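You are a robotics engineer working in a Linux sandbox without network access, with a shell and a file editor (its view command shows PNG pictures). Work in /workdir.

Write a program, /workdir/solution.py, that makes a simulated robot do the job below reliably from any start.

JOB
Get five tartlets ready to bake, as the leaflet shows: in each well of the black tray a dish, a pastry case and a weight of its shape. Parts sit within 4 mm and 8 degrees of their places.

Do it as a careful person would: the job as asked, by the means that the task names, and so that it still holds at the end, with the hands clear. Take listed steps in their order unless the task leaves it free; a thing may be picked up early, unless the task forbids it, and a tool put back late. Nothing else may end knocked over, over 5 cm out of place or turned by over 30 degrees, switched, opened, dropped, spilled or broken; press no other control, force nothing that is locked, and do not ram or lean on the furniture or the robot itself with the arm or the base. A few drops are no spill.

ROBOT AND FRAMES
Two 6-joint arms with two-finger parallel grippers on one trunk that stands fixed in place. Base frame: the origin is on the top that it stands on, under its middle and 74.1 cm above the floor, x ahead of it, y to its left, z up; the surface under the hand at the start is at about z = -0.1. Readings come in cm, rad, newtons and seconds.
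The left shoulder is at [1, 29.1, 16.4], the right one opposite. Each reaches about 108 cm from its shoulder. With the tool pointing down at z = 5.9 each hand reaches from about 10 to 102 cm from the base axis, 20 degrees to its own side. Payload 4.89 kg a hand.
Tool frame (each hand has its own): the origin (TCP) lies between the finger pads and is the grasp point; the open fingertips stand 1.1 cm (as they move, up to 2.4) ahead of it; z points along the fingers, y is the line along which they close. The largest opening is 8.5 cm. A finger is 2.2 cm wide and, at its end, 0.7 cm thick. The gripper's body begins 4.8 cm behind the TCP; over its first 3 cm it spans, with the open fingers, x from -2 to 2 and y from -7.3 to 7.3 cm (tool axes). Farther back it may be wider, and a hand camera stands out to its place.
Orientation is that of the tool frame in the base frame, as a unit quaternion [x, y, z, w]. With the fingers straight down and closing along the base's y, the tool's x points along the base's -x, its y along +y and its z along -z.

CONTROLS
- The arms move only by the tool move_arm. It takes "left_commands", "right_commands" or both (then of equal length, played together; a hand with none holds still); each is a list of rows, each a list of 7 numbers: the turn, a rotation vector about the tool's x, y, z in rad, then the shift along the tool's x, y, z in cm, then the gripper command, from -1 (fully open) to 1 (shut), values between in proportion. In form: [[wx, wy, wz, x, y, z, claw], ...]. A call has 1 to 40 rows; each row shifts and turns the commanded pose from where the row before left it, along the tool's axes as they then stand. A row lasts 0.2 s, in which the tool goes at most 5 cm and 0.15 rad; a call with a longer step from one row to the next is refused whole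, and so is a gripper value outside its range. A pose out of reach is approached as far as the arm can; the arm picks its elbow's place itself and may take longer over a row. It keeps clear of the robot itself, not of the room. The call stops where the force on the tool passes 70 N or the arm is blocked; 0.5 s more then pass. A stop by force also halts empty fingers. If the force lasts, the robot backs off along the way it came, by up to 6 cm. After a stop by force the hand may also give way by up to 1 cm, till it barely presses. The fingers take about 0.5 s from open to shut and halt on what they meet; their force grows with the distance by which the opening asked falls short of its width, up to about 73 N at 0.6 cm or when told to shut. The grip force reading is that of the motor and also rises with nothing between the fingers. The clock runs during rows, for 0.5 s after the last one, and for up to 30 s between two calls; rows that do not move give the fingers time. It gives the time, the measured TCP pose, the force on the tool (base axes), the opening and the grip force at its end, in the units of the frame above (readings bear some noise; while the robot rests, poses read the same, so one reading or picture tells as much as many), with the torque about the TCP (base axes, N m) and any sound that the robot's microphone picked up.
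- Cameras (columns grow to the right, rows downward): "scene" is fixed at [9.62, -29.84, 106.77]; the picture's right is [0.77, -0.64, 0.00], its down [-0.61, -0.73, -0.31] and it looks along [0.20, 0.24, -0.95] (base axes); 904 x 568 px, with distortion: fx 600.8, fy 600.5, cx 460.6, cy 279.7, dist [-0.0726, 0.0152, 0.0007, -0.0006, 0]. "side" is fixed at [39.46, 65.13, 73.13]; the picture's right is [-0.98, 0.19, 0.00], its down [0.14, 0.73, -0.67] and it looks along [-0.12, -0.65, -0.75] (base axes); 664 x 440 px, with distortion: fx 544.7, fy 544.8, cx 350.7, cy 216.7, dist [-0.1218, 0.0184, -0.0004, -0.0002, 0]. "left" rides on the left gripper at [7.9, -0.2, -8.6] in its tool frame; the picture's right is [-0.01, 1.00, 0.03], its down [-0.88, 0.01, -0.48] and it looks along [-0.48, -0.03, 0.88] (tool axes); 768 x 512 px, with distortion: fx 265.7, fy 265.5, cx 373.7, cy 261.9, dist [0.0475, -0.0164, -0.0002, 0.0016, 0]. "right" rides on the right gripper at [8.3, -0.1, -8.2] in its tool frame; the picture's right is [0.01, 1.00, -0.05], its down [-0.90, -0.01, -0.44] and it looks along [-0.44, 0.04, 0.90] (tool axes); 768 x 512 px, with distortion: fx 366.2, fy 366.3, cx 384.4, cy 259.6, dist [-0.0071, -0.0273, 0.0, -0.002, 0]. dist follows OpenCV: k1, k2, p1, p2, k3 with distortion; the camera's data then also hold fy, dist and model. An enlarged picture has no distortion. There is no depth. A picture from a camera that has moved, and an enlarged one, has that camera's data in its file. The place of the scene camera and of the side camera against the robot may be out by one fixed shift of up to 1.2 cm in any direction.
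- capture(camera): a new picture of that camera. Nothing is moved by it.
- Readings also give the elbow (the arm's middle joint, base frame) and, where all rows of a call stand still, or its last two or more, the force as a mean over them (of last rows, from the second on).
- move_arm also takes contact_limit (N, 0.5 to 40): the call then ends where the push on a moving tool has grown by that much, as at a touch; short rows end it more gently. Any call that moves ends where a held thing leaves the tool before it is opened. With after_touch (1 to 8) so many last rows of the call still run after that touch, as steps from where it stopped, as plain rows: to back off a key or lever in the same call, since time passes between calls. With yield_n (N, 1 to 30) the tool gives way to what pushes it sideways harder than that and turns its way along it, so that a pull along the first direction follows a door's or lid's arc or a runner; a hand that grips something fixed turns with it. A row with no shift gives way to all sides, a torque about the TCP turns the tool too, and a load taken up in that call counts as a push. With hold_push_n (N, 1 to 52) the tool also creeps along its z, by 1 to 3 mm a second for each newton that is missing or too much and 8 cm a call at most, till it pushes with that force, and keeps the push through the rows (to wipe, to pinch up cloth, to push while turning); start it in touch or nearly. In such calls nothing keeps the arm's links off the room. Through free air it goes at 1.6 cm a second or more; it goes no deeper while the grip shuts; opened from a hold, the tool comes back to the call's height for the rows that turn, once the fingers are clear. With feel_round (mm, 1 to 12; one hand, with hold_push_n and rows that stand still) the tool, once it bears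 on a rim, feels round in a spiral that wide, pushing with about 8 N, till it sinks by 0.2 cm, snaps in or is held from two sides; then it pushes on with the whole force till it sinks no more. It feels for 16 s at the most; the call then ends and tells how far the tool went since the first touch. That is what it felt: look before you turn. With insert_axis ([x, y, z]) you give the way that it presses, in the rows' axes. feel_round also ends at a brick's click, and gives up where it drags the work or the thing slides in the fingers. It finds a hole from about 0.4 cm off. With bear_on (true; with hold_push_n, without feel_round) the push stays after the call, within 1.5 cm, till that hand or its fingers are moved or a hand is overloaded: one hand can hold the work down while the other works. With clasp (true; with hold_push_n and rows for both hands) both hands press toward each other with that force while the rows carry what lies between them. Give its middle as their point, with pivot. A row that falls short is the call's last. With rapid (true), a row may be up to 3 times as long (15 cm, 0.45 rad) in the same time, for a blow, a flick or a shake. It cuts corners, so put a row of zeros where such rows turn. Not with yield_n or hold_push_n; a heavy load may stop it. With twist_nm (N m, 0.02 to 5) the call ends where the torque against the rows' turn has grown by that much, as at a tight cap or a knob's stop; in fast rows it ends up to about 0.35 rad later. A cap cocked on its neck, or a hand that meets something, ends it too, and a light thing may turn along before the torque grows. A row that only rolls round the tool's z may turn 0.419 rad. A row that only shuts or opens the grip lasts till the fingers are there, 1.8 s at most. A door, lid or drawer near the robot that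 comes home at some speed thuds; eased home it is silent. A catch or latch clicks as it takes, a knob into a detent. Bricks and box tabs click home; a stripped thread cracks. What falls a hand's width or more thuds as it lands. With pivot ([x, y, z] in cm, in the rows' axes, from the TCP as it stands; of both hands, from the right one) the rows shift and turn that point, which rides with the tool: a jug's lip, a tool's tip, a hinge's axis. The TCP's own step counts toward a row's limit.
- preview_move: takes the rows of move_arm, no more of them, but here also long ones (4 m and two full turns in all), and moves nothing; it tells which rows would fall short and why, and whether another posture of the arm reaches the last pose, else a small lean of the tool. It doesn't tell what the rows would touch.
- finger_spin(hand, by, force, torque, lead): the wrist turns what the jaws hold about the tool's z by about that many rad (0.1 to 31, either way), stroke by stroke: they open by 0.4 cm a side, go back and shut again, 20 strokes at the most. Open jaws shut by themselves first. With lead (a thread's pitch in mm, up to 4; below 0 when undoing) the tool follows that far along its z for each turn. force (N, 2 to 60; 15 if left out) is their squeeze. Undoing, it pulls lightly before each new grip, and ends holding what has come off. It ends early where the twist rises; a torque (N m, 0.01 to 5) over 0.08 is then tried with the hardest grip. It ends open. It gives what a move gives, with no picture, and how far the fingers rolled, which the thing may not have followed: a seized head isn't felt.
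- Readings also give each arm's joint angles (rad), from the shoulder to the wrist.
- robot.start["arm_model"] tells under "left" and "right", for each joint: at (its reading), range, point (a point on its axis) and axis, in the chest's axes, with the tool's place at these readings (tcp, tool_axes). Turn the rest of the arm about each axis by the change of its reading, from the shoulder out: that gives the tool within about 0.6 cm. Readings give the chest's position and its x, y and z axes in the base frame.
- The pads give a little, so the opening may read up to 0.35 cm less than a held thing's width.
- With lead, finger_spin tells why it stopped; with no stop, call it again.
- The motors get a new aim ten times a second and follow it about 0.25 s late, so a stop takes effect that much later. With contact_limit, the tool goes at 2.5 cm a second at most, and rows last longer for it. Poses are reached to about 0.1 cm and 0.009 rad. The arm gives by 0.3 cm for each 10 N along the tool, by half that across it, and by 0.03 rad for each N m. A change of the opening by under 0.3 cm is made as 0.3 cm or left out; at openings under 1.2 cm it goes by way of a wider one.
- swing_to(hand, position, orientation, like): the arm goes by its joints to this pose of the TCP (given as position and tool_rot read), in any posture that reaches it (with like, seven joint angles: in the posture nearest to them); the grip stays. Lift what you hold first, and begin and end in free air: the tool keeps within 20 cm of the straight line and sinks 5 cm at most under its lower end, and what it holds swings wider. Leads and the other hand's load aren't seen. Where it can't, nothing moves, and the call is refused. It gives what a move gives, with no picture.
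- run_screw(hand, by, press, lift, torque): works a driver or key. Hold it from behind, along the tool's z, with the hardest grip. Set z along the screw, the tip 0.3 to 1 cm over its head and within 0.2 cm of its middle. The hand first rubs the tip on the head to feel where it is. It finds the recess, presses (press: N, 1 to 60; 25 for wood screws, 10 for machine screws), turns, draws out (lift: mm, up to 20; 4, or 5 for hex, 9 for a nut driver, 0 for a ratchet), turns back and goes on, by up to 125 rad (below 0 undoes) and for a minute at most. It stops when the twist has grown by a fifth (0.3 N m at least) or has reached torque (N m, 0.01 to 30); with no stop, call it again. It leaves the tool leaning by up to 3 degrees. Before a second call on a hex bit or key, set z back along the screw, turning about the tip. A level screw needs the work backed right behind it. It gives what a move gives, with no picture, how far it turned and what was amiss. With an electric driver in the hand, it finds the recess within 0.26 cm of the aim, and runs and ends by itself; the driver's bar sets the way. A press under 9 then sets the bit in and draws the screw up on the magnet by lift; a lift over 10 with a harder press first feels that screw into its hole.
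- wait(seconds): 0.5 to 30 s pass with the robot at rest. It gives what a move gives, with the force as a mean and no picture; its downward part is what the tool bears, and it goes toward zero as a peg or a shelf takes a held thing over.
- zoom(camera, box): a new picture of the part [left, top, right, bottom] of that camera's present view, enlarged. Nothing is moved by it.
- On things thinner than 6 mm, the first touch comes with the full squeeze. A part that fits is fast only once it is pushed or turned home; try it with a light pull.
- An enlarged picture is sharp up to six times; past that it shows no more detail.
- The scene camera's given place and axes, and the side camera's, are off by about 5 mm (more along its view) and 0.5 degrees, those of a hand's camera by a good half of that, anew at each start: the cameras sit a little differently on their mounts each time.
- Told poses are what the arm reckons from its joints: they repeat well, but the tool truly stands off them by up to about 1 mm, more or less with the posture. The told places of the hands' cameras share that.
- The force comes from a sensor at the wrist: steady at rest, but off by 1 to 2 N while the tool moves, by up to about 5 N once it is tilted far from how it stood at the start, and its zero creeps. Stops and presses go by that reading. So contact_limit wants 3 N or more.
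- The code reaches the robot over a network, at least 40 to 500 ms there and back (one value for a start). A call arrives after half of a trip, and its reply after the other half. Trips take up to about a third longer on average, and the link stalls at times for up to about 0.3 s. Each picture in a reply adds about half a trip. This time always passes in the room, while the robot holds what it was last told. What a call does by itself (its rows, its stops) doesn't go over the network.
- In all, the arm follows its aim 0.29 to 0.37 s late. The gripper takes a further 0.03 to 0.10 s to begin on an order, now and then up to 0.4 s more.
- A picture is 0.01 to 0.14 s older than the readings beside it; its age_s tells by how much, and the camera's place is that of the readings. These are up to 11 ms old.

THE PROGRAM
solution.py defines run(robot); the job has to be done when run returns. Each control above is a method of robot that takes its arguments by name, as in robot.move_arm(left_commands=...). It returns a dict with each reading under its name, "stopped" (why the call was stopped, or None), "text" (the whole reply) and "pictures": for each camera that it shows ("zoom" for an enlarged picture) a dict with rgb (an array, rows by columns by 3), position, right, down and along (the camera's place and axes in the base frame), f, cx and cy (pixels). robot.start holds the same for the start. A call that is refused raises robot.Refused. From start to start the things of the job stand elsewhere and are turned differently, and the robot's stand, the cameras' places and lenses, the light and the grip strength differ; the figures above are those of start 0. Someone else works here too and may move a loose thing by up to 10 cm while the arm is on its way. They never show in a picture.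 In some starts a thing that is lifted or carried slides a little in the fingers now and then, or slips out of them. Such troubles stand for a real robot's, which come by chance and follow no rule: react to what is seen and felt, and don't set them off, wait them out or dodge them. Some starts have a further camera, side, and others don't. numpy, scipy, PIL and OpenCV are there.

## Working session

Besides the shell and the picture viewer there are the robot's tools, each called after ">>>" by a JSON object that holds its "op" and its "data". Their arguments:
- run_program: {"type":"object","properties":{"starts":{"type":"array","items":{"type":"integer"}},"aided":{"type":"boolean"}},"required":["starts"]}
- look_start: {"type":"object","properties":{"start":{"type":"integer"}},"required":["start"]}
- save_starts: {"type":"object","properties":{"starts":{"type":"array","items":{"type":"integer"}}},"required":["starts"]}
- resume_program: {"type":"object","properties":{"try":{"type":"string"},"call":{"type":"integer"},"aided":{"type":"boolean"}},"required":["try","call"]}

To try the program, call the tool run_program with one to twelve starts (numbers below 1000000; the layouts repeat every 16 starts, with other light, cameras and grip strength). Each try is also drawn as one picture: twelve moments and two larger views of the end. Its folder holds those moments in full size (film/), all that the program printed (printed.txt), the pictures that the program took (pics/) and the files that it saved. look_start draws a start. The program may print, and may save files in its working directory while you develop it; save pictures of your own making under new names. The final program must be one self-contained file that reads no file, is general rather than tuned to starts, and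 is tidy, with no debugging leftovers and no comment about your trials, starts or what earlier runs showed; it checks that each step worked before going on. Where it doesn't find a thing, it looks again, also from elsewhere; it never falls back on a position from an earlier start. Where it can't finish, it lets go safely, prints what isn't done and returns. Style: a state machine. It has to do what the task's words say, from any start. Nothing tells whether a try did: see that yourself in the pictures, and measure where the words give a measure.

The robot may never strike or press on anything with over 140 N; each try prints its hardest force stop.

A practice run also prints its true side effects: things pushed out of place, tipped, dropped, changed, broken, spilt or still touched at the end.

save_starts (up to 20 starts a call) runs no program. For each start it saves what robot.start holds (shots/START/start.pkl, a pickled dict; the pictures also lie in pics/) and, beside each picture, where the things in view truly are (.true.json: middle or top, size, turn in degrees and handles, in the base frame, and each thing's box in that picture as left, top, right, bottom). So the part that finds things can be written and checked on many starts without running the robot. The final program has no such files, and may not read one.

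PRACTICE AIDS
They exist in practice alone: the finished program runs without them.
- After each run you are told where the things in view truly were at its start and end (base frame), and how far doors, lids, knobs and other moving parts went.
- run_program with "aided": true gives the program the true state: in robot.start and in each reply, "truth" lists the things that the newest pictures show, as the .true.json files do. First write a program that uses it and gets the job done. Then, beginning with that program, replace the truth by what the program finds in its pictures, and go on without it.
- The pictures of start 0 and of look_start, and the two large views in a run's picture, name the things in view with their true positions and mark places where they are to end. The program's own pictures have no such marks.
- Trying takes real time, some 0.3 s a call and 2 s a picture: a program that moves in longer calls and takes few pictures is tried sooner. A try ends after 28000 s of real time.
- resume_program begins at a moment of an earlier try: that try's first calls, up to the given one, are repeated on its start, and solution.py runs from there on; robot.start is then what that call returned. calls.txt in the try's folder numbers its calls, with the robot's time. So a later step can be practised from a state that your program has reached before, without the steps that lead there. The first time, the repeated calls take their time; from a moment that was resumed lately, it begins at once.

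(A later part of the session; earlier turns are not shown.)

View /workdir/dev/m0.png

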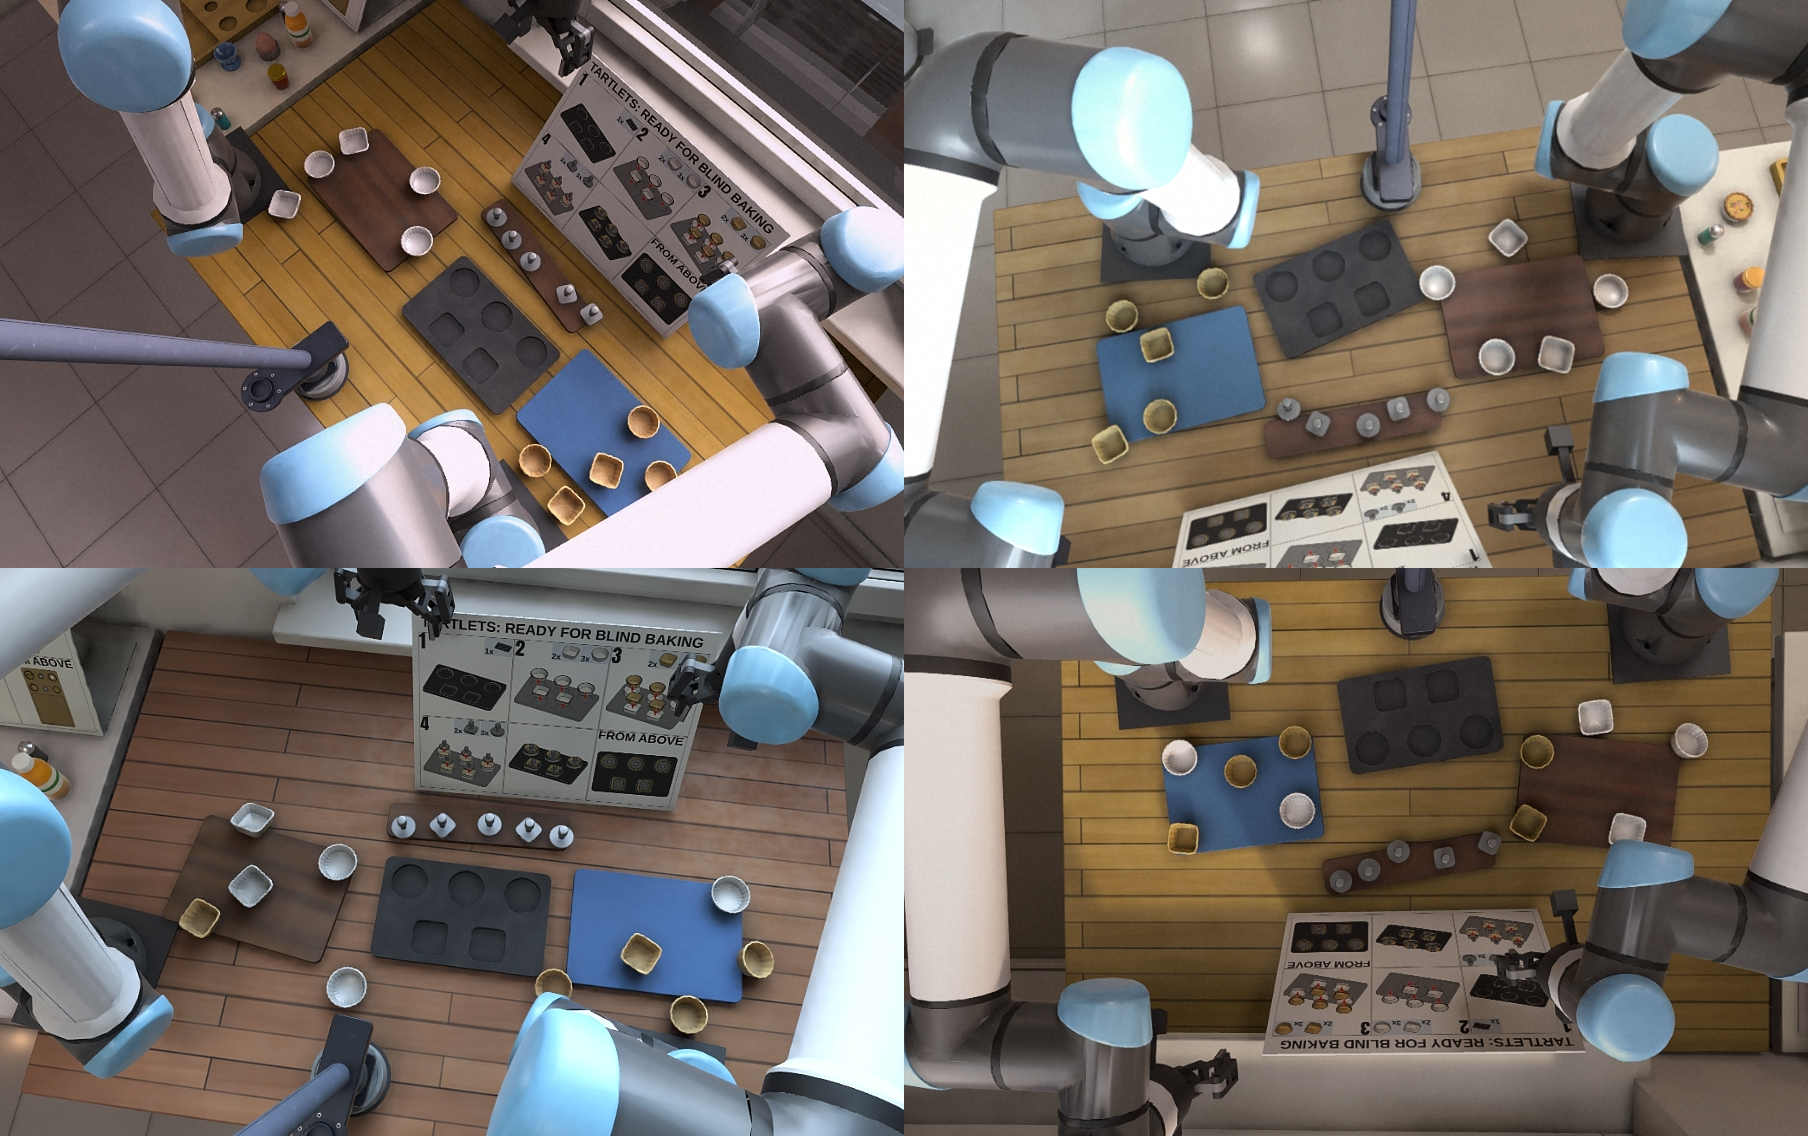

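View /workdir/dev/m1.png

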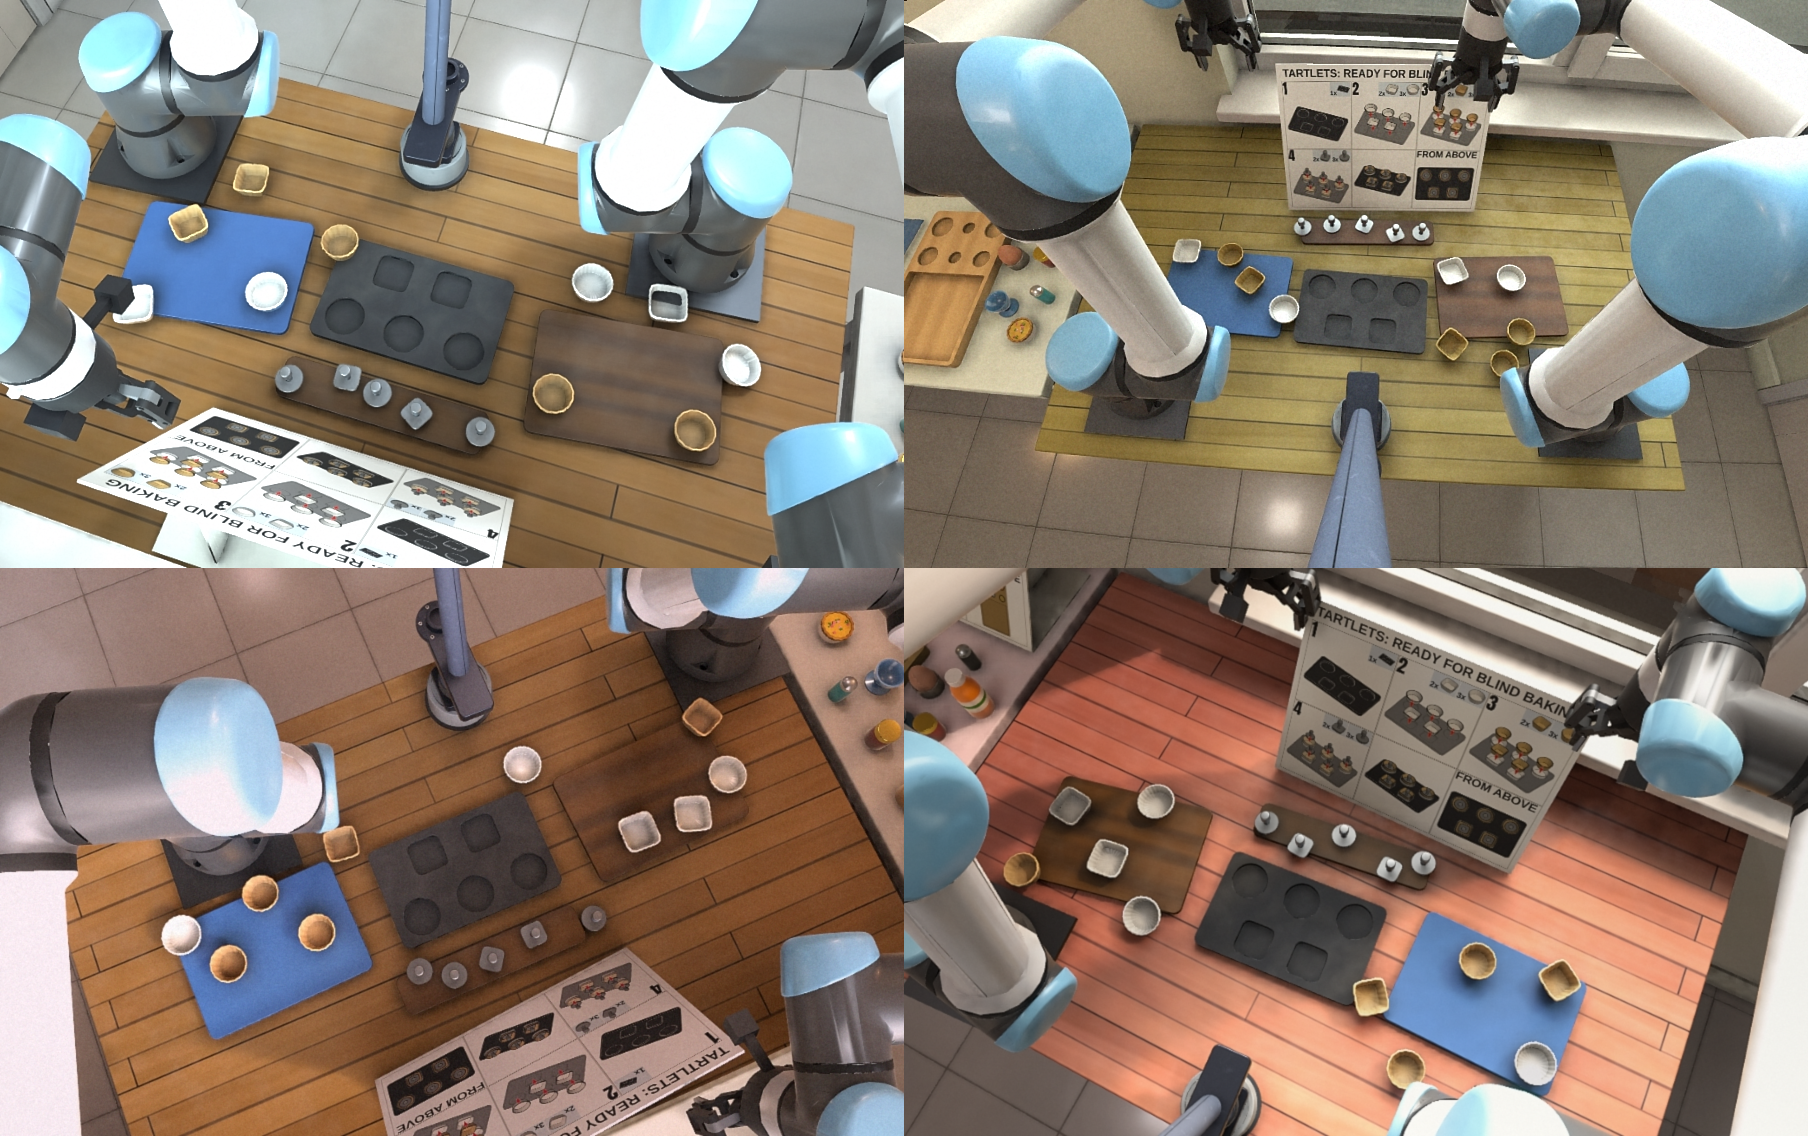

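View /workdir/dev/m2.png

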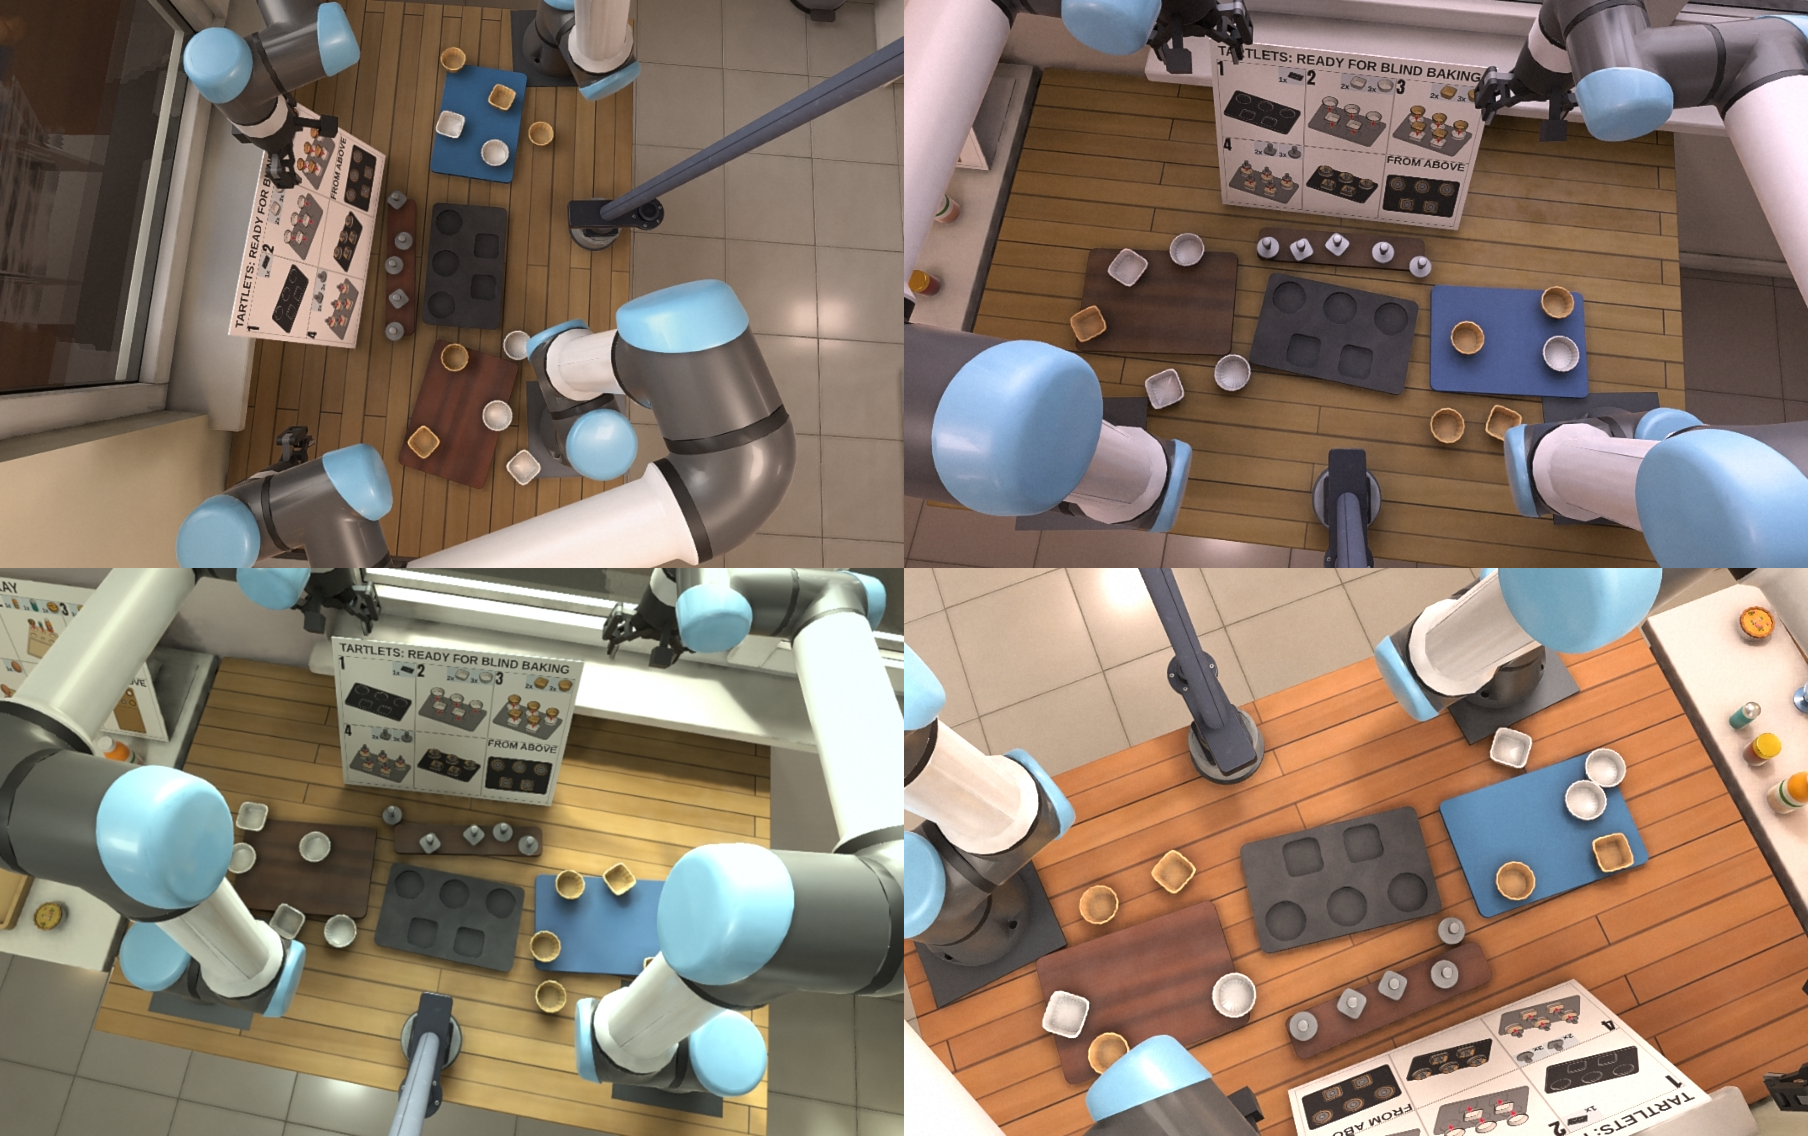

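View /workdir/dev/m3.png

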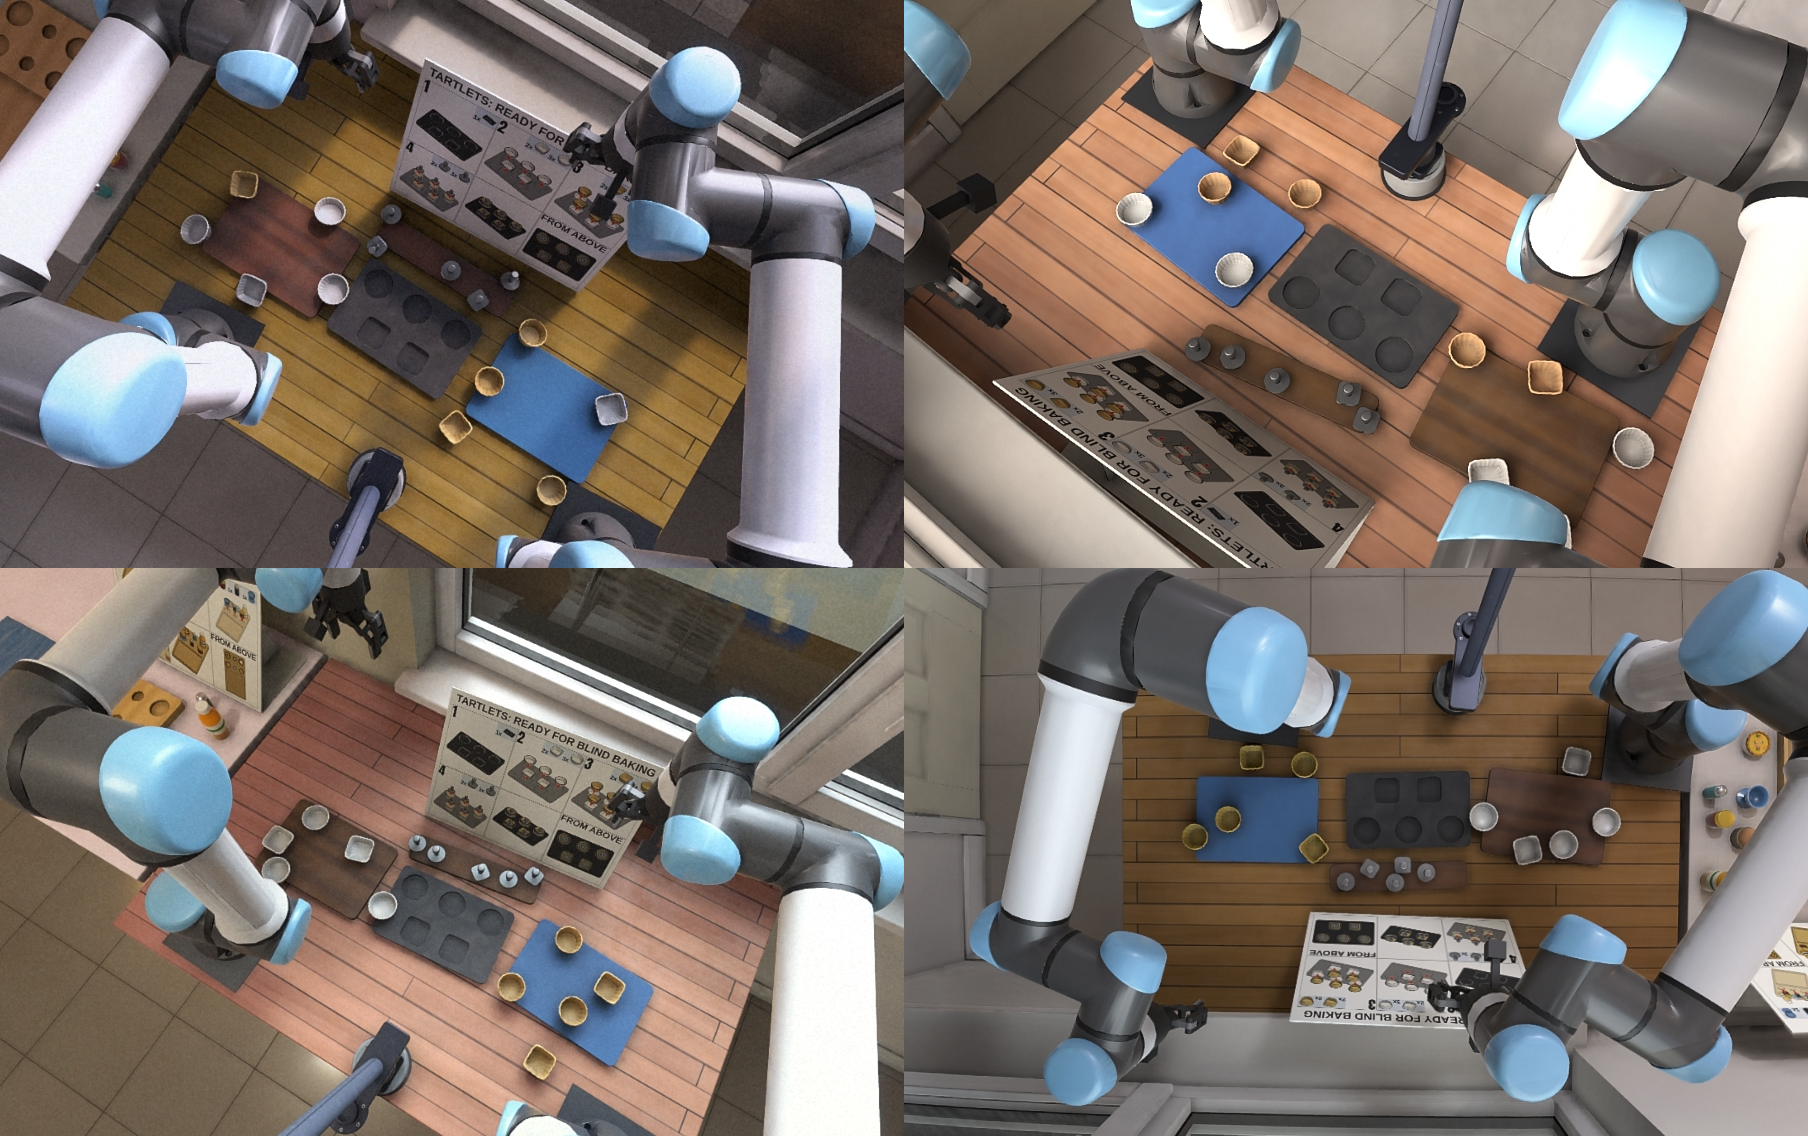

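```bash
cd /workdir && cat > dev/util.py <<'E'
import json,pickle,glob,numpy as np
def truth(s):
    out=[]
    for f in sorted(glob.glob(f'/workdir/shots/{s}/pics/*.true.json')):
        for t in json.load(open(f))['things']:
            if not any(o['name']==t['name'] and o.get('centre')==t.get('centre') for o in out): out.append(t)
    return out
def start(s): return pickle.load(open(f'/workdir/shots/{s}/start.pkl','rb'))
E
cd dev && python3 -c "
from util import *
for s in range(20):
    T=truth(s); d=start(s)
    print('==',s,len(T),list(d['pictures']),d['left_position'],d['right_position'],d['left_tool_rot'],d['chest position'],[ (c,p['f'],p['rgb'].shape[:2]) for c,p in d['pictures'].items() if c in('left','right')])
    for n in sorted(set(t['name'] for t in T)):
        ts=[t for t in T if t['name']==n]
        print('  ',n[:3],n.split()[-1],ts[0]['size'],' '.join(f\"({t['centre'][0]},{t['centre'][1]},{t['foot_top_z'][0]}\"+(f\" T{t['tilt']}\" if t['tilt'] else '')+')' for t in ts), ts[0]['yaw'] if 'tray' in n else '')
"
```

```text
== 0 16 ['scene', 'right', 'left', 'side'] [55.47, 8.54, 34.12] [48.99, -37.72, 29.76] [0.0, 1.0, 0.0, 0.0] [0.01, -0.0, 16.39] [('right', 366.2, (512, 768)), ('left', 265.7, (512, 768))]
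   rou case [5.4, 5.4, 2.4] (38.0,-42.7,0.9) (34.0,-51.2,0.9) (19.7,-35.9,-0.1) 
   rou weight [3.9, 3.9, 3.8] (43.1,2.1,0.9) (42.3,-8.7,0.9) (42.3,-3.2,0.9) 
   rou dish [5.9, 5.9, 2.0] (37.0,16.3,0.9) (23.2,32.1,0.9) (28.2,7.4,0.9) 
   squ case [5.0, 5.0, 2.4] (27.7,-44.6,0.9) (19.0,-44.6,-0.1) 
   squ weight [3.5, 3.5, 3.8] (44.3,-23.1,0.9) (43.3,-17.5,0.9) 
   squ dish [5.5, 5.5, 2.0] (31.5,32.1,0.9) (13.3,29.9,-0.1) 
   tar tray [26.0, 16.0, 1.1] (26.7,-12.9,-0.1) -86.0
== 1 16 ['scene', 'right', 'left', 'side'] [54.37, 13.85, 26.22] [63.46, -41.57, 26.17] [0.0, 1.0, 0.0, 0.0] [-0.01, -0.01, 16.39] [('right', 252.3, (512, 768)), ('left', 295.6, (512, 768))]
   rou case [5.4, 5.4, 2.4] (39.6,-39.8,0.6) (22.5,-46.9,-0.4) (17.6,-31.4,-0.4) 
   rou weight [3.9, 3.9, 3.8] (38.9,5.4,0.6) (42.5,-6.3,0.6) (38.9,-19.2,-0.6 T21) 
   rou dish [5.9, 5.9, 2.0] (32.5,15.4,0.6) (22.1,36.3,-0.4) (19.5,6.6,0.4 T4) 
   squ case [5.0, 5.0, 2.4] (43.7,-47.9,0.6) (27.9,-40.5,0.6) 
   squ weight [3.5, 3.5, 3.8] (40.1,-1.2,0.6) (41.9,-14.4,0.6) 
   squ dish [5.5, 5.5, 2.0] (32.6,25.3,0.6) (11.8,19.6,-0.4) 
   tar tray [26.0, 16.0, 1.1] (19.0,-10.2,-0.4) 111.0
== 2 16 ['scene', 'right', 'left', 'side'] [55.91, 5.01, 28.68] [49.18, -36.93, 31.68] [0.0, 1.0, 0.0, -0.001] [-0.0, -0.0, 16.4] [('right', 239.0, (512, 768)), ('left', 256.7, (512, 768))]
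   rou case [5.4, 5.4, 2.4] (29.1,-53.6,-0.8 T19) (19.1,-45.2,-0.3) (18.6,-25.6,-0.6 T15) 
   rou weight [3.9, 3.9, 3.8] (38.1,2.5,0.7) (41.5,-10.7,0.7) (42.1,-22.2,0.7) 
   rou dish [5.9, 5.9, 2.0] (29.8,10.6,0.7) (38.2,-48.9,0.7) (11.9,4.0,-0.3) 
   squ case [5.0, 5.0, 2.4] (16.6,28.2,0.7) (26.1,-36.9,0.7) 
   squ weight [3.5, 3.5, 3.8] (39.7,-3.5,0.7) (42.0,-16.9,0.7) 
   squ dish [5.5, 5.5, 2.0] (33.7,26.0,-0.6 T24) (23.1,22.5,0.7) 
   tar tray [26.0, 16.0, 1.1] (26.5,-9.8,-0.3) -84.0
== 3 16 ['scene', 'right', 'left', 'side'] [54.8, 12.27, 24.6] [63.42, -35.02, 30.08] [-0.001, 1.0, 0.0, -0.001] [0.01, -0.0, 16.4] [('right', 263.2, (512, 768)), ('left', 271.9, (512, 768))]
   rou case [5.4, 5.4, 2.4] (25.2,-30.7,0.7) (26.3,18.1,0.7) (21.2,-21.3,0.7) 
   rou weight [3.9, 3.9, 3.8] (43.2,-10.9,0.7) (40.6,-5.8,0.7) (44.7,-15.8,0.7) 
   rou dish [5.9, 5.9, 2.0] (21.9,-40.8,0.7) (26.7,43.1,-0.7 T20) (32.4,-21.9,0.7) 
   squ case [5.0, 5.0, 2.4] (35.4,-41.3,0.7) (37.7,15.7,0.7) 
   squ weight [3.5, 3.5, 3.8] (42.3,1.7,0.7) (40.4,9.4,0.7) 
   squ dish [5.5, 5.5, 2.0] (40.4,31.7,0.7) (21.3,28.4,-0.3) 
   tar tray [26.0, 16.0, 1.1] (18.3,-0.2,-0.3) -86.0
== 4 16 ['scene', 'right', 'left', 'side'] [64.31, 41.67, 30.18] [52.81, -18.71, 26.74] [0.001, 1.0, 0.0, 0.0] [0.01, 0.0, 16.41] [('right', 264.9, (512, 768)), ('left', 264.9, (512, 768))]
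   rou case [5.4, 5.4, 2.4] (33.8,24.7,0.1) (34.5,43.6,0.1) (18.6,-9.4,0.2) 
   rou weight [3.9, 3.9, 3.8] (40.7,16.3,0.1) (38.7,1.8,0.1) (39.6,-10.4,0.1) 
   rou dish [5.9, 5.9, 2.0] (28.4,-17.3,0.1) (23.8,48.8,-1.3 T14) (15.9,27.3,-0.9) 
   squ case [5.0, 5.0, 2.4] (20.7,-32.1,0.1) (10.7,-26.1,-0.9) 
   squ weight [3.5, 3.5, 3.8] (40.2,7.6,0.1) (37.6,-2.8,0.1) 
   squ dish [5.5, 5.5, 2.0] (34.6,-35.1,0.1) (16.6,38.3,-0.9) 
   tar tray [26.0, 16.0, 1.1] (25.2,3.2,-0.9) -94.0
== 5 16 ['scene', 'right', 'left', 'side'] [62.32, 28.74, 24.97] [53.65, -16.47, 25.06] [0.0, 1.0, 0.0, 0.0] [-0.0, -0.02, 16.4] [('right', 251.7, (512, 768)), ('left', 282.6, (512, 768))]
   rou case [5.4, 5.4, 2.4] (32.7,28.9,0.5) (18.4,-30.2,0.5) (12.1,-26.7,-0.5) 
   rou weight [3.9, 3.9, 3.8] (40.7,14.7,0.5) (41.6,8.3,0.5) (40.5,-11.1,0.5) 
   rou dish [5.9, 5.9, 2.0] (30.1,-29.4,0.5) (22.9,44.1,-1.0 T16) (21.2,16.4,0.1 T6) 
   squ case [5.0, 5.0, 2.4] (26.9,23.9,0.5) (15.7,-16.7,-0.8 T16) 
   squ weight [3.5, 3.5, 3.8] (41.9,1.3,0.5) (40.0,-5.5,0.5) 
   squ dish [5.5, 5.5, 2.0] (31.2,-17.4,0.5) (33.3,38.6,0.5) 
   tar tray [26.0, 16.0, 1.1] (22.5,0.9,-0.5) -93.0
== 6 16 ['scene', 'right', 'left', 'side'] [65.33, 7.59, 24.61] [65.66, -46.34, 27.64] [0.0, 1.0, 0.0, 0.0] [-0.0, -0.0, 16.4] [('right', 302.1, (512, 768)), ('left', 266.4, (512, 768))]
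   rou case [5.4, 5.4, 2.4] (27.2,-33.6,0.5) (18.6,-39.4,0.5) (26.6,-47.1,0.5) 
   rou weight [3.9, 3.9, 3.8] (40.4,5.5,-0.5) (40.4,-17.1,0.5) (38.0,-21.7,0.5) 
   rou dish [5.9, 5.9, 2.0] (20.0,-52.4,0.5) (28.0,33.2,0.5) (14.5,4.7,-0.5) 
   squ case [5.0, 5.0, 2.4] (18.2,33.4,0.5) (15.8,-25.7,-0.5) 
   squ weight [3.5, 3.5, 3.8] (40.3,-11.1,0.5) (39.3,-4.0,0.5) 
   squ dish [5.5, 5.5, 2.0] (31.1,16.8,0.5) (31.6,25.5,0.5) 
   tar tray [26.0, 16.0, 1.1] (26.2,-9.7,-0.5) -89.0
== 7 16 ['scene', 'right', 'left', 'side'] [61.49, 17.6, 25.82] [54.8, -30.53, 31.05] [0.002, 1.0, 0.001, -0.001] [-0.0, 0.01, 16.4] [('right', 260.4, (512, 768)), ('left', 321.7, (512, 768))]
   rou case [5.4, 5.4, 2.4] (19.3,43.1,0.0) (32.4,-26.7,0.0) (14.2,-22.3,-1.0) 
   rou weight [3.9, 3.9, 3.8] (41.2,11.3,0.0) (43.8,-1.0,0.0) (44.2,-14.2,0.0) 
   rou dish [5.9, 5.9, 2.0] (37.5,28.9,0.0) (21.8,-38.9,0.0) (20.1,22.6,-1.4 T15) 
   squ case [5.0, 5.0, 2.4] (34.3,-38.7,0.0) (21.7,-13.8,-1.3 T16) 
   squ weight [3.5, 3.5, 3.8] (39.7,4.7,0.0) (41.3,-9.7,0.0) 
   squ dish [5.5, 5.5, 2.0] (31.6,41.4,0.0) (26.0,31.6,0.0) 
   tar tray [26.0, 16.0, 1.1] (27.4,1.1,-1.0) -90.0
== 8 16 ['scene', 'right', 'left', 'side'] [51.78, 43.35, 30.83] [55.67, -6.99, 27.54] [0.0, 1.0, 0.0, 0.0] [0.01, -0.01, 16.4] [('right', 236.4, (512, 768)), ('left', 259.8, (512, 768))]
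   rou case [5.4, 5.4, 2.4] (29.4,-37.7,0.8) (10.7,-20.3,-0.2) (30.4,27.1,0.8) 
   rou weight [3.9, 3.9, 3.8] (42.6,21.6,0.8) (42.7,7.9,0.8) (40.6,2.7,0.8) 
   rou dish [5.9, 5.9, 2.0] (20.9,-15.9,0.8) (22.2,38.8,0.8) (17.5,25.0,-0.2) 
   squ case [5.0, 5.0, 2.4] (36.8,43.4,0.8) (19.0,-28.4,0.8) 
   squ weight [3.5, 3.5, 3.8] (41.8,14.9,0.8) (42.0,-6.3,0.8) 
   squ dish [5.5, 5.5, 2.0] (30.3,-22.6,0.8) (17.2,49.0,-0.2) 
   tar tray [26.0, 16.0, 1.1] (27.8,8.0,-0.2) -96.0
== 9 16 ['scene', 'right', 'left', 'side'] [57.58, 19.07, 32.57] [50.67, -24.13, 28.55] [0.0, 1.0, 0.0, 0.0] [0.02, -0.01, 16.39] [('right', 277.6, (512, 768)), ('left', 240.5, (512, 768))]
   rou case [5.4, 5.4, 2.4] (24.8,-20.1,0.8) (30.6,-35.5,0.8) (10.9,-16.2,-0.2) 
   rou weight [3.9, 3.9, 3.8] (41.2,13.0,0.8) (40.1,-6.8,0.8) (37.4,-13.1,0.7) 
   rou dish [5.9, 5.9, 2.0] (40.5,26.7,0.8) (22.1,-35.3,0.8) (19.6,18.4,-0.2) 
   squ case [5.0, 5.0, 2.4] (27.7,42.2,0.8) (11.0,-25.2,-0.2) 
   squ weight [3.5, 3.5, 3.8] (40.7,7.2,0.8) (41.6,1.1,0.8) 
   squ dish [5.5, 5.5, 2.0] (37.5,36.6,0.8) (17.1,29.3,-0.2) 
   tar tray [26.0, 16.0, 1.1] (26.4,1.6,-0.2) -103.0
== 10 16 ['scene', 'right', 'left', 'side'] [63.0, 26.4, 26.22] [65.03, -23.86, 27.01] [0.0, 1.0, 0.0, 0.0] [-0.0, 0.01, 16.41] [('right', 297.2, (512, 768)), ('left', 233.3, (512, 768))]
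   rou case [5.4, 5.4, 2.4] (31.2,-20.6,1.0) (10.7,-19.6,0.0) (19.1,-17.5,1.0) 
   rou weight [3.9, 3.9, 3.8] (39.8,15.1,0.0) (39.7,-6.9,1.0) (37.9,-12.1,1.0) 
   rou dish [5.9, 5.9, 2.0] (30.3,28.1,1.0) (25.7,41.6,1.0) (15.6,19.9,0.0) 
   squ case [5.0, 5.0, 2.4] (33.8,-29.6,1.0) (18.1,-38.0,1.0) 
   squ weight [3.5, 3.5, 3.8] (35.1,6.6,1.0) (38.2,-1.5,1.0) 
   squ dish [5.5, 5.5, 2.0] (34.3,41.7,1.0) (15.7,29.8,-0.3 T14) 
   tar tray [26.0, 16.0, 1.1] (22.0,0.4,0.0) -92.0
== 11 16 ['scene', 'right', 'left', 'side'] [69.57, 38.22, 24.64] [54.18, -14.94, 27.61] [0.0, 1.0, -0.001, 0.0] [-0.01, -0.02, 16.4] [('right', 225.1, (512, 768)), ('left', 274.7, (512, 768))]
   rou case [5.4, 5.4, 2.4] (37.0,27.1,0.4) (32.6,-32.4,0.4) (13.3,-25.8,-0.6) 
   rou weight [3.9, 3.9, 3.8] (38.9,16.3,-0.6) (43.7,12.3,0.4) (41.0,-7.9,0.4) 
   rou dish [5.9, 5.9, 2.0] (31.4,42.1,0.4) (28.6,47.2,0.4) (33.2,-14.4,0.4) 
   squ case [5.0, 5.0, 2.4] (39.8,41.3,0.4) (13.8,-14.6,-0.6) 
   squ weight [3.5, 3.5, 3.8] (41.7,5.3,0.4) (41.3,-0.8,0.4) 
   squ dish [5.5, 5.5, 2.0] (25.2,-35.6,0.4) (19.4,37.0,-0.6) 
   tar tray [26.0, 16.0, 1.1] (25.1,5.8,-0.6) -104.0
== 12 16 ['scene', 'right', 'left', 'side'] [57.68, 34.13, 25.01] [60.08, -9.1, 29.26] [0.0, 1.0, 0.0, 0.0] [0.0, 0.02, 16.39] [('right', 226.2, (512, 768)), ('left', 266.7, (512, 768))]
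   rou case [5.4, 5.4, 2.4] (37.2,-13.8,-1.0 T20) (13.0,-29.7,-0.7) (25.8,-10.5,0.3) 
   rou weight [3.9, 3.9, 3.8] (45.8,20.2,0.3) (41.2,5.1,0.3) (45.0,-5.9,-0.8 T22) 
   rou dish [5.9, 5.9, 2.0] (40.7,31.0,-1.1 T18) (26.1,52.3,-0.9 T13) (27.9,23.3,0.3 T1) 
   squ case [5.0, 5.0, 2.4] (38.0,47.8,0.3) (15.4,-8.7,-0.7) 
   squ weight [3.5, 3.5, 3.8] (38.5,20.0,-1.0 T27) (38.4,-2.0,0.3) 
   squ dish [5.5, 5.5, 2.0] (31.4,-33.0,0.3) (21.0,37.2,-0.9 T19) 
   tar tray [26.0, 16.0, 1.1] (27.5,8.1,-0.7) -96.0
== 13 16 ['scene', 'right', 'left', 'side'] [63.34, 38.12, 29.17] [58.39, -21.27, 33.83] [0.0, 1.0, 0.0, -0.001] [0.01, -0.01, 16.41] [('right', 296.1, (512, 768)), ('left', 240.9, (512, 768))]
   rou case [5.4, 5.4, 2.4] (23.0,23.9,0.6) (22.0,-24.5,0.6) (14.4,-11.9,-0.4) 
   rou weight [3.9, 3.9, 3.8] (42.9,-4.6,0.6) (42.1,3.1,0.6) (44.9,-9.8,0.6) 
   rou dish [5.9, 5.9, 2.0] (32.3,-33.0,0.6) (21.8,51.0,-0.4) (31.8,-12.8,0.6) 
   squ case [5.0, 5.0, 2.4] (20.2,35.4,0.6) (13.6,-25.7,-0.4) 
   squ weight [3.5, 3.5, 3.8] (37.8,12.9,0.6) (39.7,17.2,0.6) 
   squ dish [5.5, 5.5, 2.0] (38.7,46.7,-0.7 T13) (37.2,36.0,0.6) 
   tar tray [26.0, 16.0, 1.1] (24.5,6.3,-0.4) -91.0
== 14 16 ['scene', 'right', 'left', 'side'] [61.14, 43.44, 27.94] [52.76, -19.17, 29.57] [0.0, 1.0, 0.0, 0.0] [0.01, -0.01, 16.42] [('right', 250.1, (512, 768)), ('left', 297.6, (512, 768))]
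   rou case [5.4, 5.4, 2.4] (39.0,-19.0,0.8) (27.1,-25.9,0.8) (24.9,-13.6,0.8) 
   rou weight [3.9, 3.9, 3.8] (41.0,18.6,0.8) (41.1,13.8,0.8) (44.2,-2.3,0.8) 
   rou dish [5.9, 5.9, 2.0] (34.2,40.5,0.8) (20.0,40.3,0.8) (25.4,16.9,0.9) 
   squ case [5.0, 5.0, 2.4] (34.7,-30.0,0.8) (15.8,-25.0,-0.2) 
   squ weight [3.5, 3.5, 3.8] (42.5,3.6,0.8) (47.6,-6.6,0.8) 
   squ dish [5.5, 5.5, 2.0] (25.8,44.3,0.8) (33.1,28.1,0.8) 
   tar tray [26.0, 16.0, 1.1] (29.3,4.7,-0.2) -84.0
== 15 16 ['scene', 'right', 'left', 'side'] [55.98, 3.64, 30.25] [65.4, -44.64, 25.01] [0.001, 1.0, 0.0, 0.0] [-0.02, -0.01, 16.4] [('right', 275.1, (512, 768)), ('left', 221.2, (512, 768))]
   rou case [5.4, 5.4, 2.4] (37.3,-51.1,0.4) (32.9,-44.5,0.4) (19.8,-30.1,-0.6) 
   rou weight [3.9, 3.9, 3.8] (39.3,-2.3,0.4) (42.1,-8.5,0.4) (43.1,-18.8,0.4) 
   rou dish [5.9, 5.9, 2.0] (30.3,25.1,0.4) (24.7,33.4,0.4) (26.5,8.0,0.4 T1) 
   squ case [5.0, 5.0, 2.4] (36.9,-26.1,0.4) (19.4,-41.2,-0.6) 
   squ weight [3.5, 3.5, 3.8] (38.3,-7.4,0.4) (39.8,-14.1,0.4) 
   squ dish [5.5, 5.5, 2.0] (32.3,17.8,0.4) (12.7,26.2,-0.6) 
   tar tray [26.0, 16.0, 1.1] (26.6,-7.5,-0.6) -82.0
== 16 16 ['scene', 'right', 'left', 'side'] [61.77, 6.69, 25.0] [57.89, -50.05, 32.75] [0.0, 1.0, 0.0, 0.0] [0.02, 0.01, 16.42] [('right', 263.1, (512, 768)), ('left', 263.7, (512, 768))]
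   rou case [5.4, 5.4, 2.4] (38.0,-42.7,0.9) (34.0,-51.2,0.9) (19.7,-35.9,-0.1) 
   rou weight [3.9, 3.9, 3.8] (43.1,2.1,0.9) (42.3,-8.7,0.9) (42.3,-3.2,0.9) 
   rou dish [5.9, 5.9, 2.0] (37.0,16.3,0.9) (23.2,32.1,0.9) (28.2,7.4,0.9) 
   squ case [5.0, 5.0, 2.4] (27.7,-44.6,0.9) (19.0,-44.6,-0.1) 
   squ weight [3.5, 3.5, 3.8] (44.3,-23.1,0.9) (43.3,-17.5,0.9) 
   squ dish [5.5, 5.5, 2.0] (31.5,32.1,0.9) (13.3,29.9,-0.1) 
   tar tray [26.0, 16.0, 1.1] (26.7,-12.9,-0.1) -86.0
== 17 16 ['scene', 'right', 'left', 'side'] [55.75, 6.28, 33.14] [62.13, -41.51, 33.33] [0.0, 1.0, 0.0, 0.0] [-0.02, 0.0, 16.4] [('right', 239.7, (512, 768)), ('left', 284.5, (512, 768))]
   rou case [5.4, 5.4, 2.4] (39.6,-39.8,0.6) (22.5,-46.9,-0.4) (17.6,-31.4,-0.4) 
   rou weight [3.9, 3.9, 3.8] (38.9,5.4,0.6) (42.5,-6.3,0.6) (38.9,-19.2,-0.6 T21) 
   rou dish [5.9, 5.9, 2.0] (32.5,15.4,0.6) (22.1,36.3,-0.4) (19.5,6.6,0.4 T4) 
   squ case [5.0, 5.0, 2.4] (43.7,-47.9,0.6) (27.9,-40.5,0.6) 
   squ weight [3.5, 3.5, 3.8] (40.1,-1.2,0.6) (41.8,-14.4,0.6) 
   squ dish [5.5, 5.5, 2.0] (32.6,25.3,0.6) (11.8,19.6,-0.4) 
   tar tray [26.0, 16.0, 1.1] (19.0,-10.2,-0.4) 111.0
== 18 16 ['scene', 'right', 'left', 'side'] [55.26, 9.69, 31.96] [52.22, -35.55, 29.97] [0.0, 1.0, 0.0, 0.0] [0.01, 0.0, 16.38] [('right', 248.8, (512, 768)), ('left', 253.6, (512, 768))]
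   rou case [5.4, 5.4, 2.4] (29.1,-53.6,-0.8 T19) (19.1,-45.2,-0.3) (18.6,-25.6,-0.6 T15) 
   rou weight [3.9, 3.9, 3.8] (38.1,2.5,0.7) (41.5,-10.7,0.7) (42.1,-22.2,0.7) 
   rou dish [5.9, 5.9, 2.0] (29.8,10.6,0.7) (38.2,-48.9,0.7) (11.9,4.0,-0.3) 
   squ case [5.0, 5.0, 2.4] (16.6,28.2,0.7) (26.1,-36.9,0.7) 
   squ weight [3.5, 3.5, 3.8] (39.7,-3.5,0.7) (42.0,-16.9,0.7) 
   squ dish [5.5, 5.5, 2.0] (33.7,26.0,-0.6 T24) (23.1,22.5,0.7) 
   tar tray [26.0, 16.0, 1.1] (26.5,-9.8,-0.3) -84.0
== 19 16 ['scene', 'right', 'left', 'side'] [61.18, 26.39, 31.78] [55.0, -30.38, 30.62] [0.0, 1.0, 0.0, 0.0] [0.01, -0.01, 16.39] [('right', 252.3, (512, 768)), ('left', 287.6, (512, 768))]
   rou case [5.4, 5.4, 2.4] (25.1,-30.7,0.7) (26.3,18.1,0.7) (21.2,-21.3,0.7) 
   rou weight [3.9, 3.9, 3.8] (43.2,-10.9,0.7) (40.6,-5.8,0.7) (44.7,-15.8,0.7) 
   rou dish [5.9, 5.9, 2.0] (21.9,-40.8,0.7) (26.8,43.1,-0.7 T20) (32.4,-21.9,0.7) 
   squ case [5.0, 5.0, 2.4] (35.4,-41.3,0.7) (37.7,15.7,0.7) 
   squ weight [3.5, 3.5, 3.8] (42.3,1.7,0.7) (40.4,9.4,0.7) 
   squ dish [5.5, 5.5, 2.0] (40.4,31.7,0.7) (21.0,28.6,-0.3) 
   tar tray [26.0, 16.0, 1.1] (18.3,-0.2,-0.3) -86.0
```

```bash
cd /workdir && cat > solution.py <<'E'
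import numpy as np, pickle, time
from scipy.spatial.transform import Rotation as Rot

def down(yaw):
    return Rot.from_euler('z', yaw) * Rot.from_quat([0,1,0,0])

def rows_to(p0, r0, p1, r1, claw, step=4.0, turn=0.14):
    rv = (r0.inv()*r1).as_rotvec()
    n = max(1, int(np.ceil(max(np.linalg.norm(p1-p0)/step, np.linalg.norm(rv)/turn))))
    rows=[]; r=r0
    for i in range(n):
        rows.append([*map(float,rv/n), *map(float,r.inv().apply((p1-p0)/n)), claw])
        r = r*Rot.from_rotvec(rv/n)
    return rows

def run(robot):
    st = robot.start
    log=[]
    def go(h,p,r,claw=-1):
        nonlocal st
        rows=rows_to(np.array(st[h+'_position']),Rot.from_quat(st[h+'_tool_rot']),np.array(p,float),r,claw)
        t=time.time()
        st=robot.move_arm(**{h+'_commands':rows})
        print('go',h,p,len(rows),st[h+'_position'],st[h+'_tool_rot'],st['t'],st['stopped'],list(st['pictures']),round(time.time()-t,2))
    print([k for k in dir(robot) if not k.startswith('_')])
    go('left',[32,25,28],down(0))
    print(st['text']); print(st.keys())
    go('right',[32,-32,28],down(0))
    for c in ('left','right','scene'):
        r=robot.capture(camera=c); log.append(r)
    print(r['text'], r.keys())
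    r=robot.zoom(camera='scene',box=[500,50,800,340]); log.append(r)
    print(r['text'],{k:(v.shape if k=='rgb' else v) for k,v in r['pictures']['zoom'].items()})
    r=robot.zoom(camera='left',box=[192,0,576,256]); log.append(r)
    print(r['text'],{k:(v.shape if k=='rgb' else v) for k,v in r['pictures']['zoom'].items()})
    go('left',[29,30,10],down(0))
    r=robot.capture(camera='left'); log.append(r)
    r=robot.zoom(camera='left',box=[234,130,534,330]); log.append(r)
    go('left',[32,25,28],down(0))
    go('right',[33,-43,10],down(0))
    r=robot.capture(camera='right'); log.append(r)
    r=robot.zoom(camera='right',box=[184,80,584,400]); log.append(r)
    go('right',[41,-13,10],down(0.5))
    r=robot.capture(camera='right'); log.append(r)
    r=robot.zoom(camera='right',box=[234,160,534,360]); log.append(r)
    go('right',[28,-13,14],down(0))
    r=robot.capture(camera='right'); log.append(r)
    for cl in (-0.8,-0.6,-0.4,-0.3,-0.2,0,0.3,0.6,0.8,1,-1):
        st=robot.move_arm(right_commands=[[0,0,0,0,0,0,cl]])
        print(cl,st['right_width'],st['right_gripper_force'],st['t'])
    for h,p in (('right',[19,-44.6,2]),('left',[13.3,29.9,2]),('left',[16.6,38.3,2]),('right',[16.6,38.3,2])):
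        for yaw in (0,1.57,-1.57,3.1):
            rows=rows_to(np.array(st[h+'_position']),Rot.from_quat(st[h+'_tool_rot']),np.array(p,float),down(yaw),-1,step=20,turn=1)
            r=robot.preview_move(**{h+'_commands':rows})
            print(h,p,yaw,len(rows),{k:v for k,v in r.items()})
    pickle.dump(log,open('log.pkl','wb'))
E
```

```text
(no output)
```

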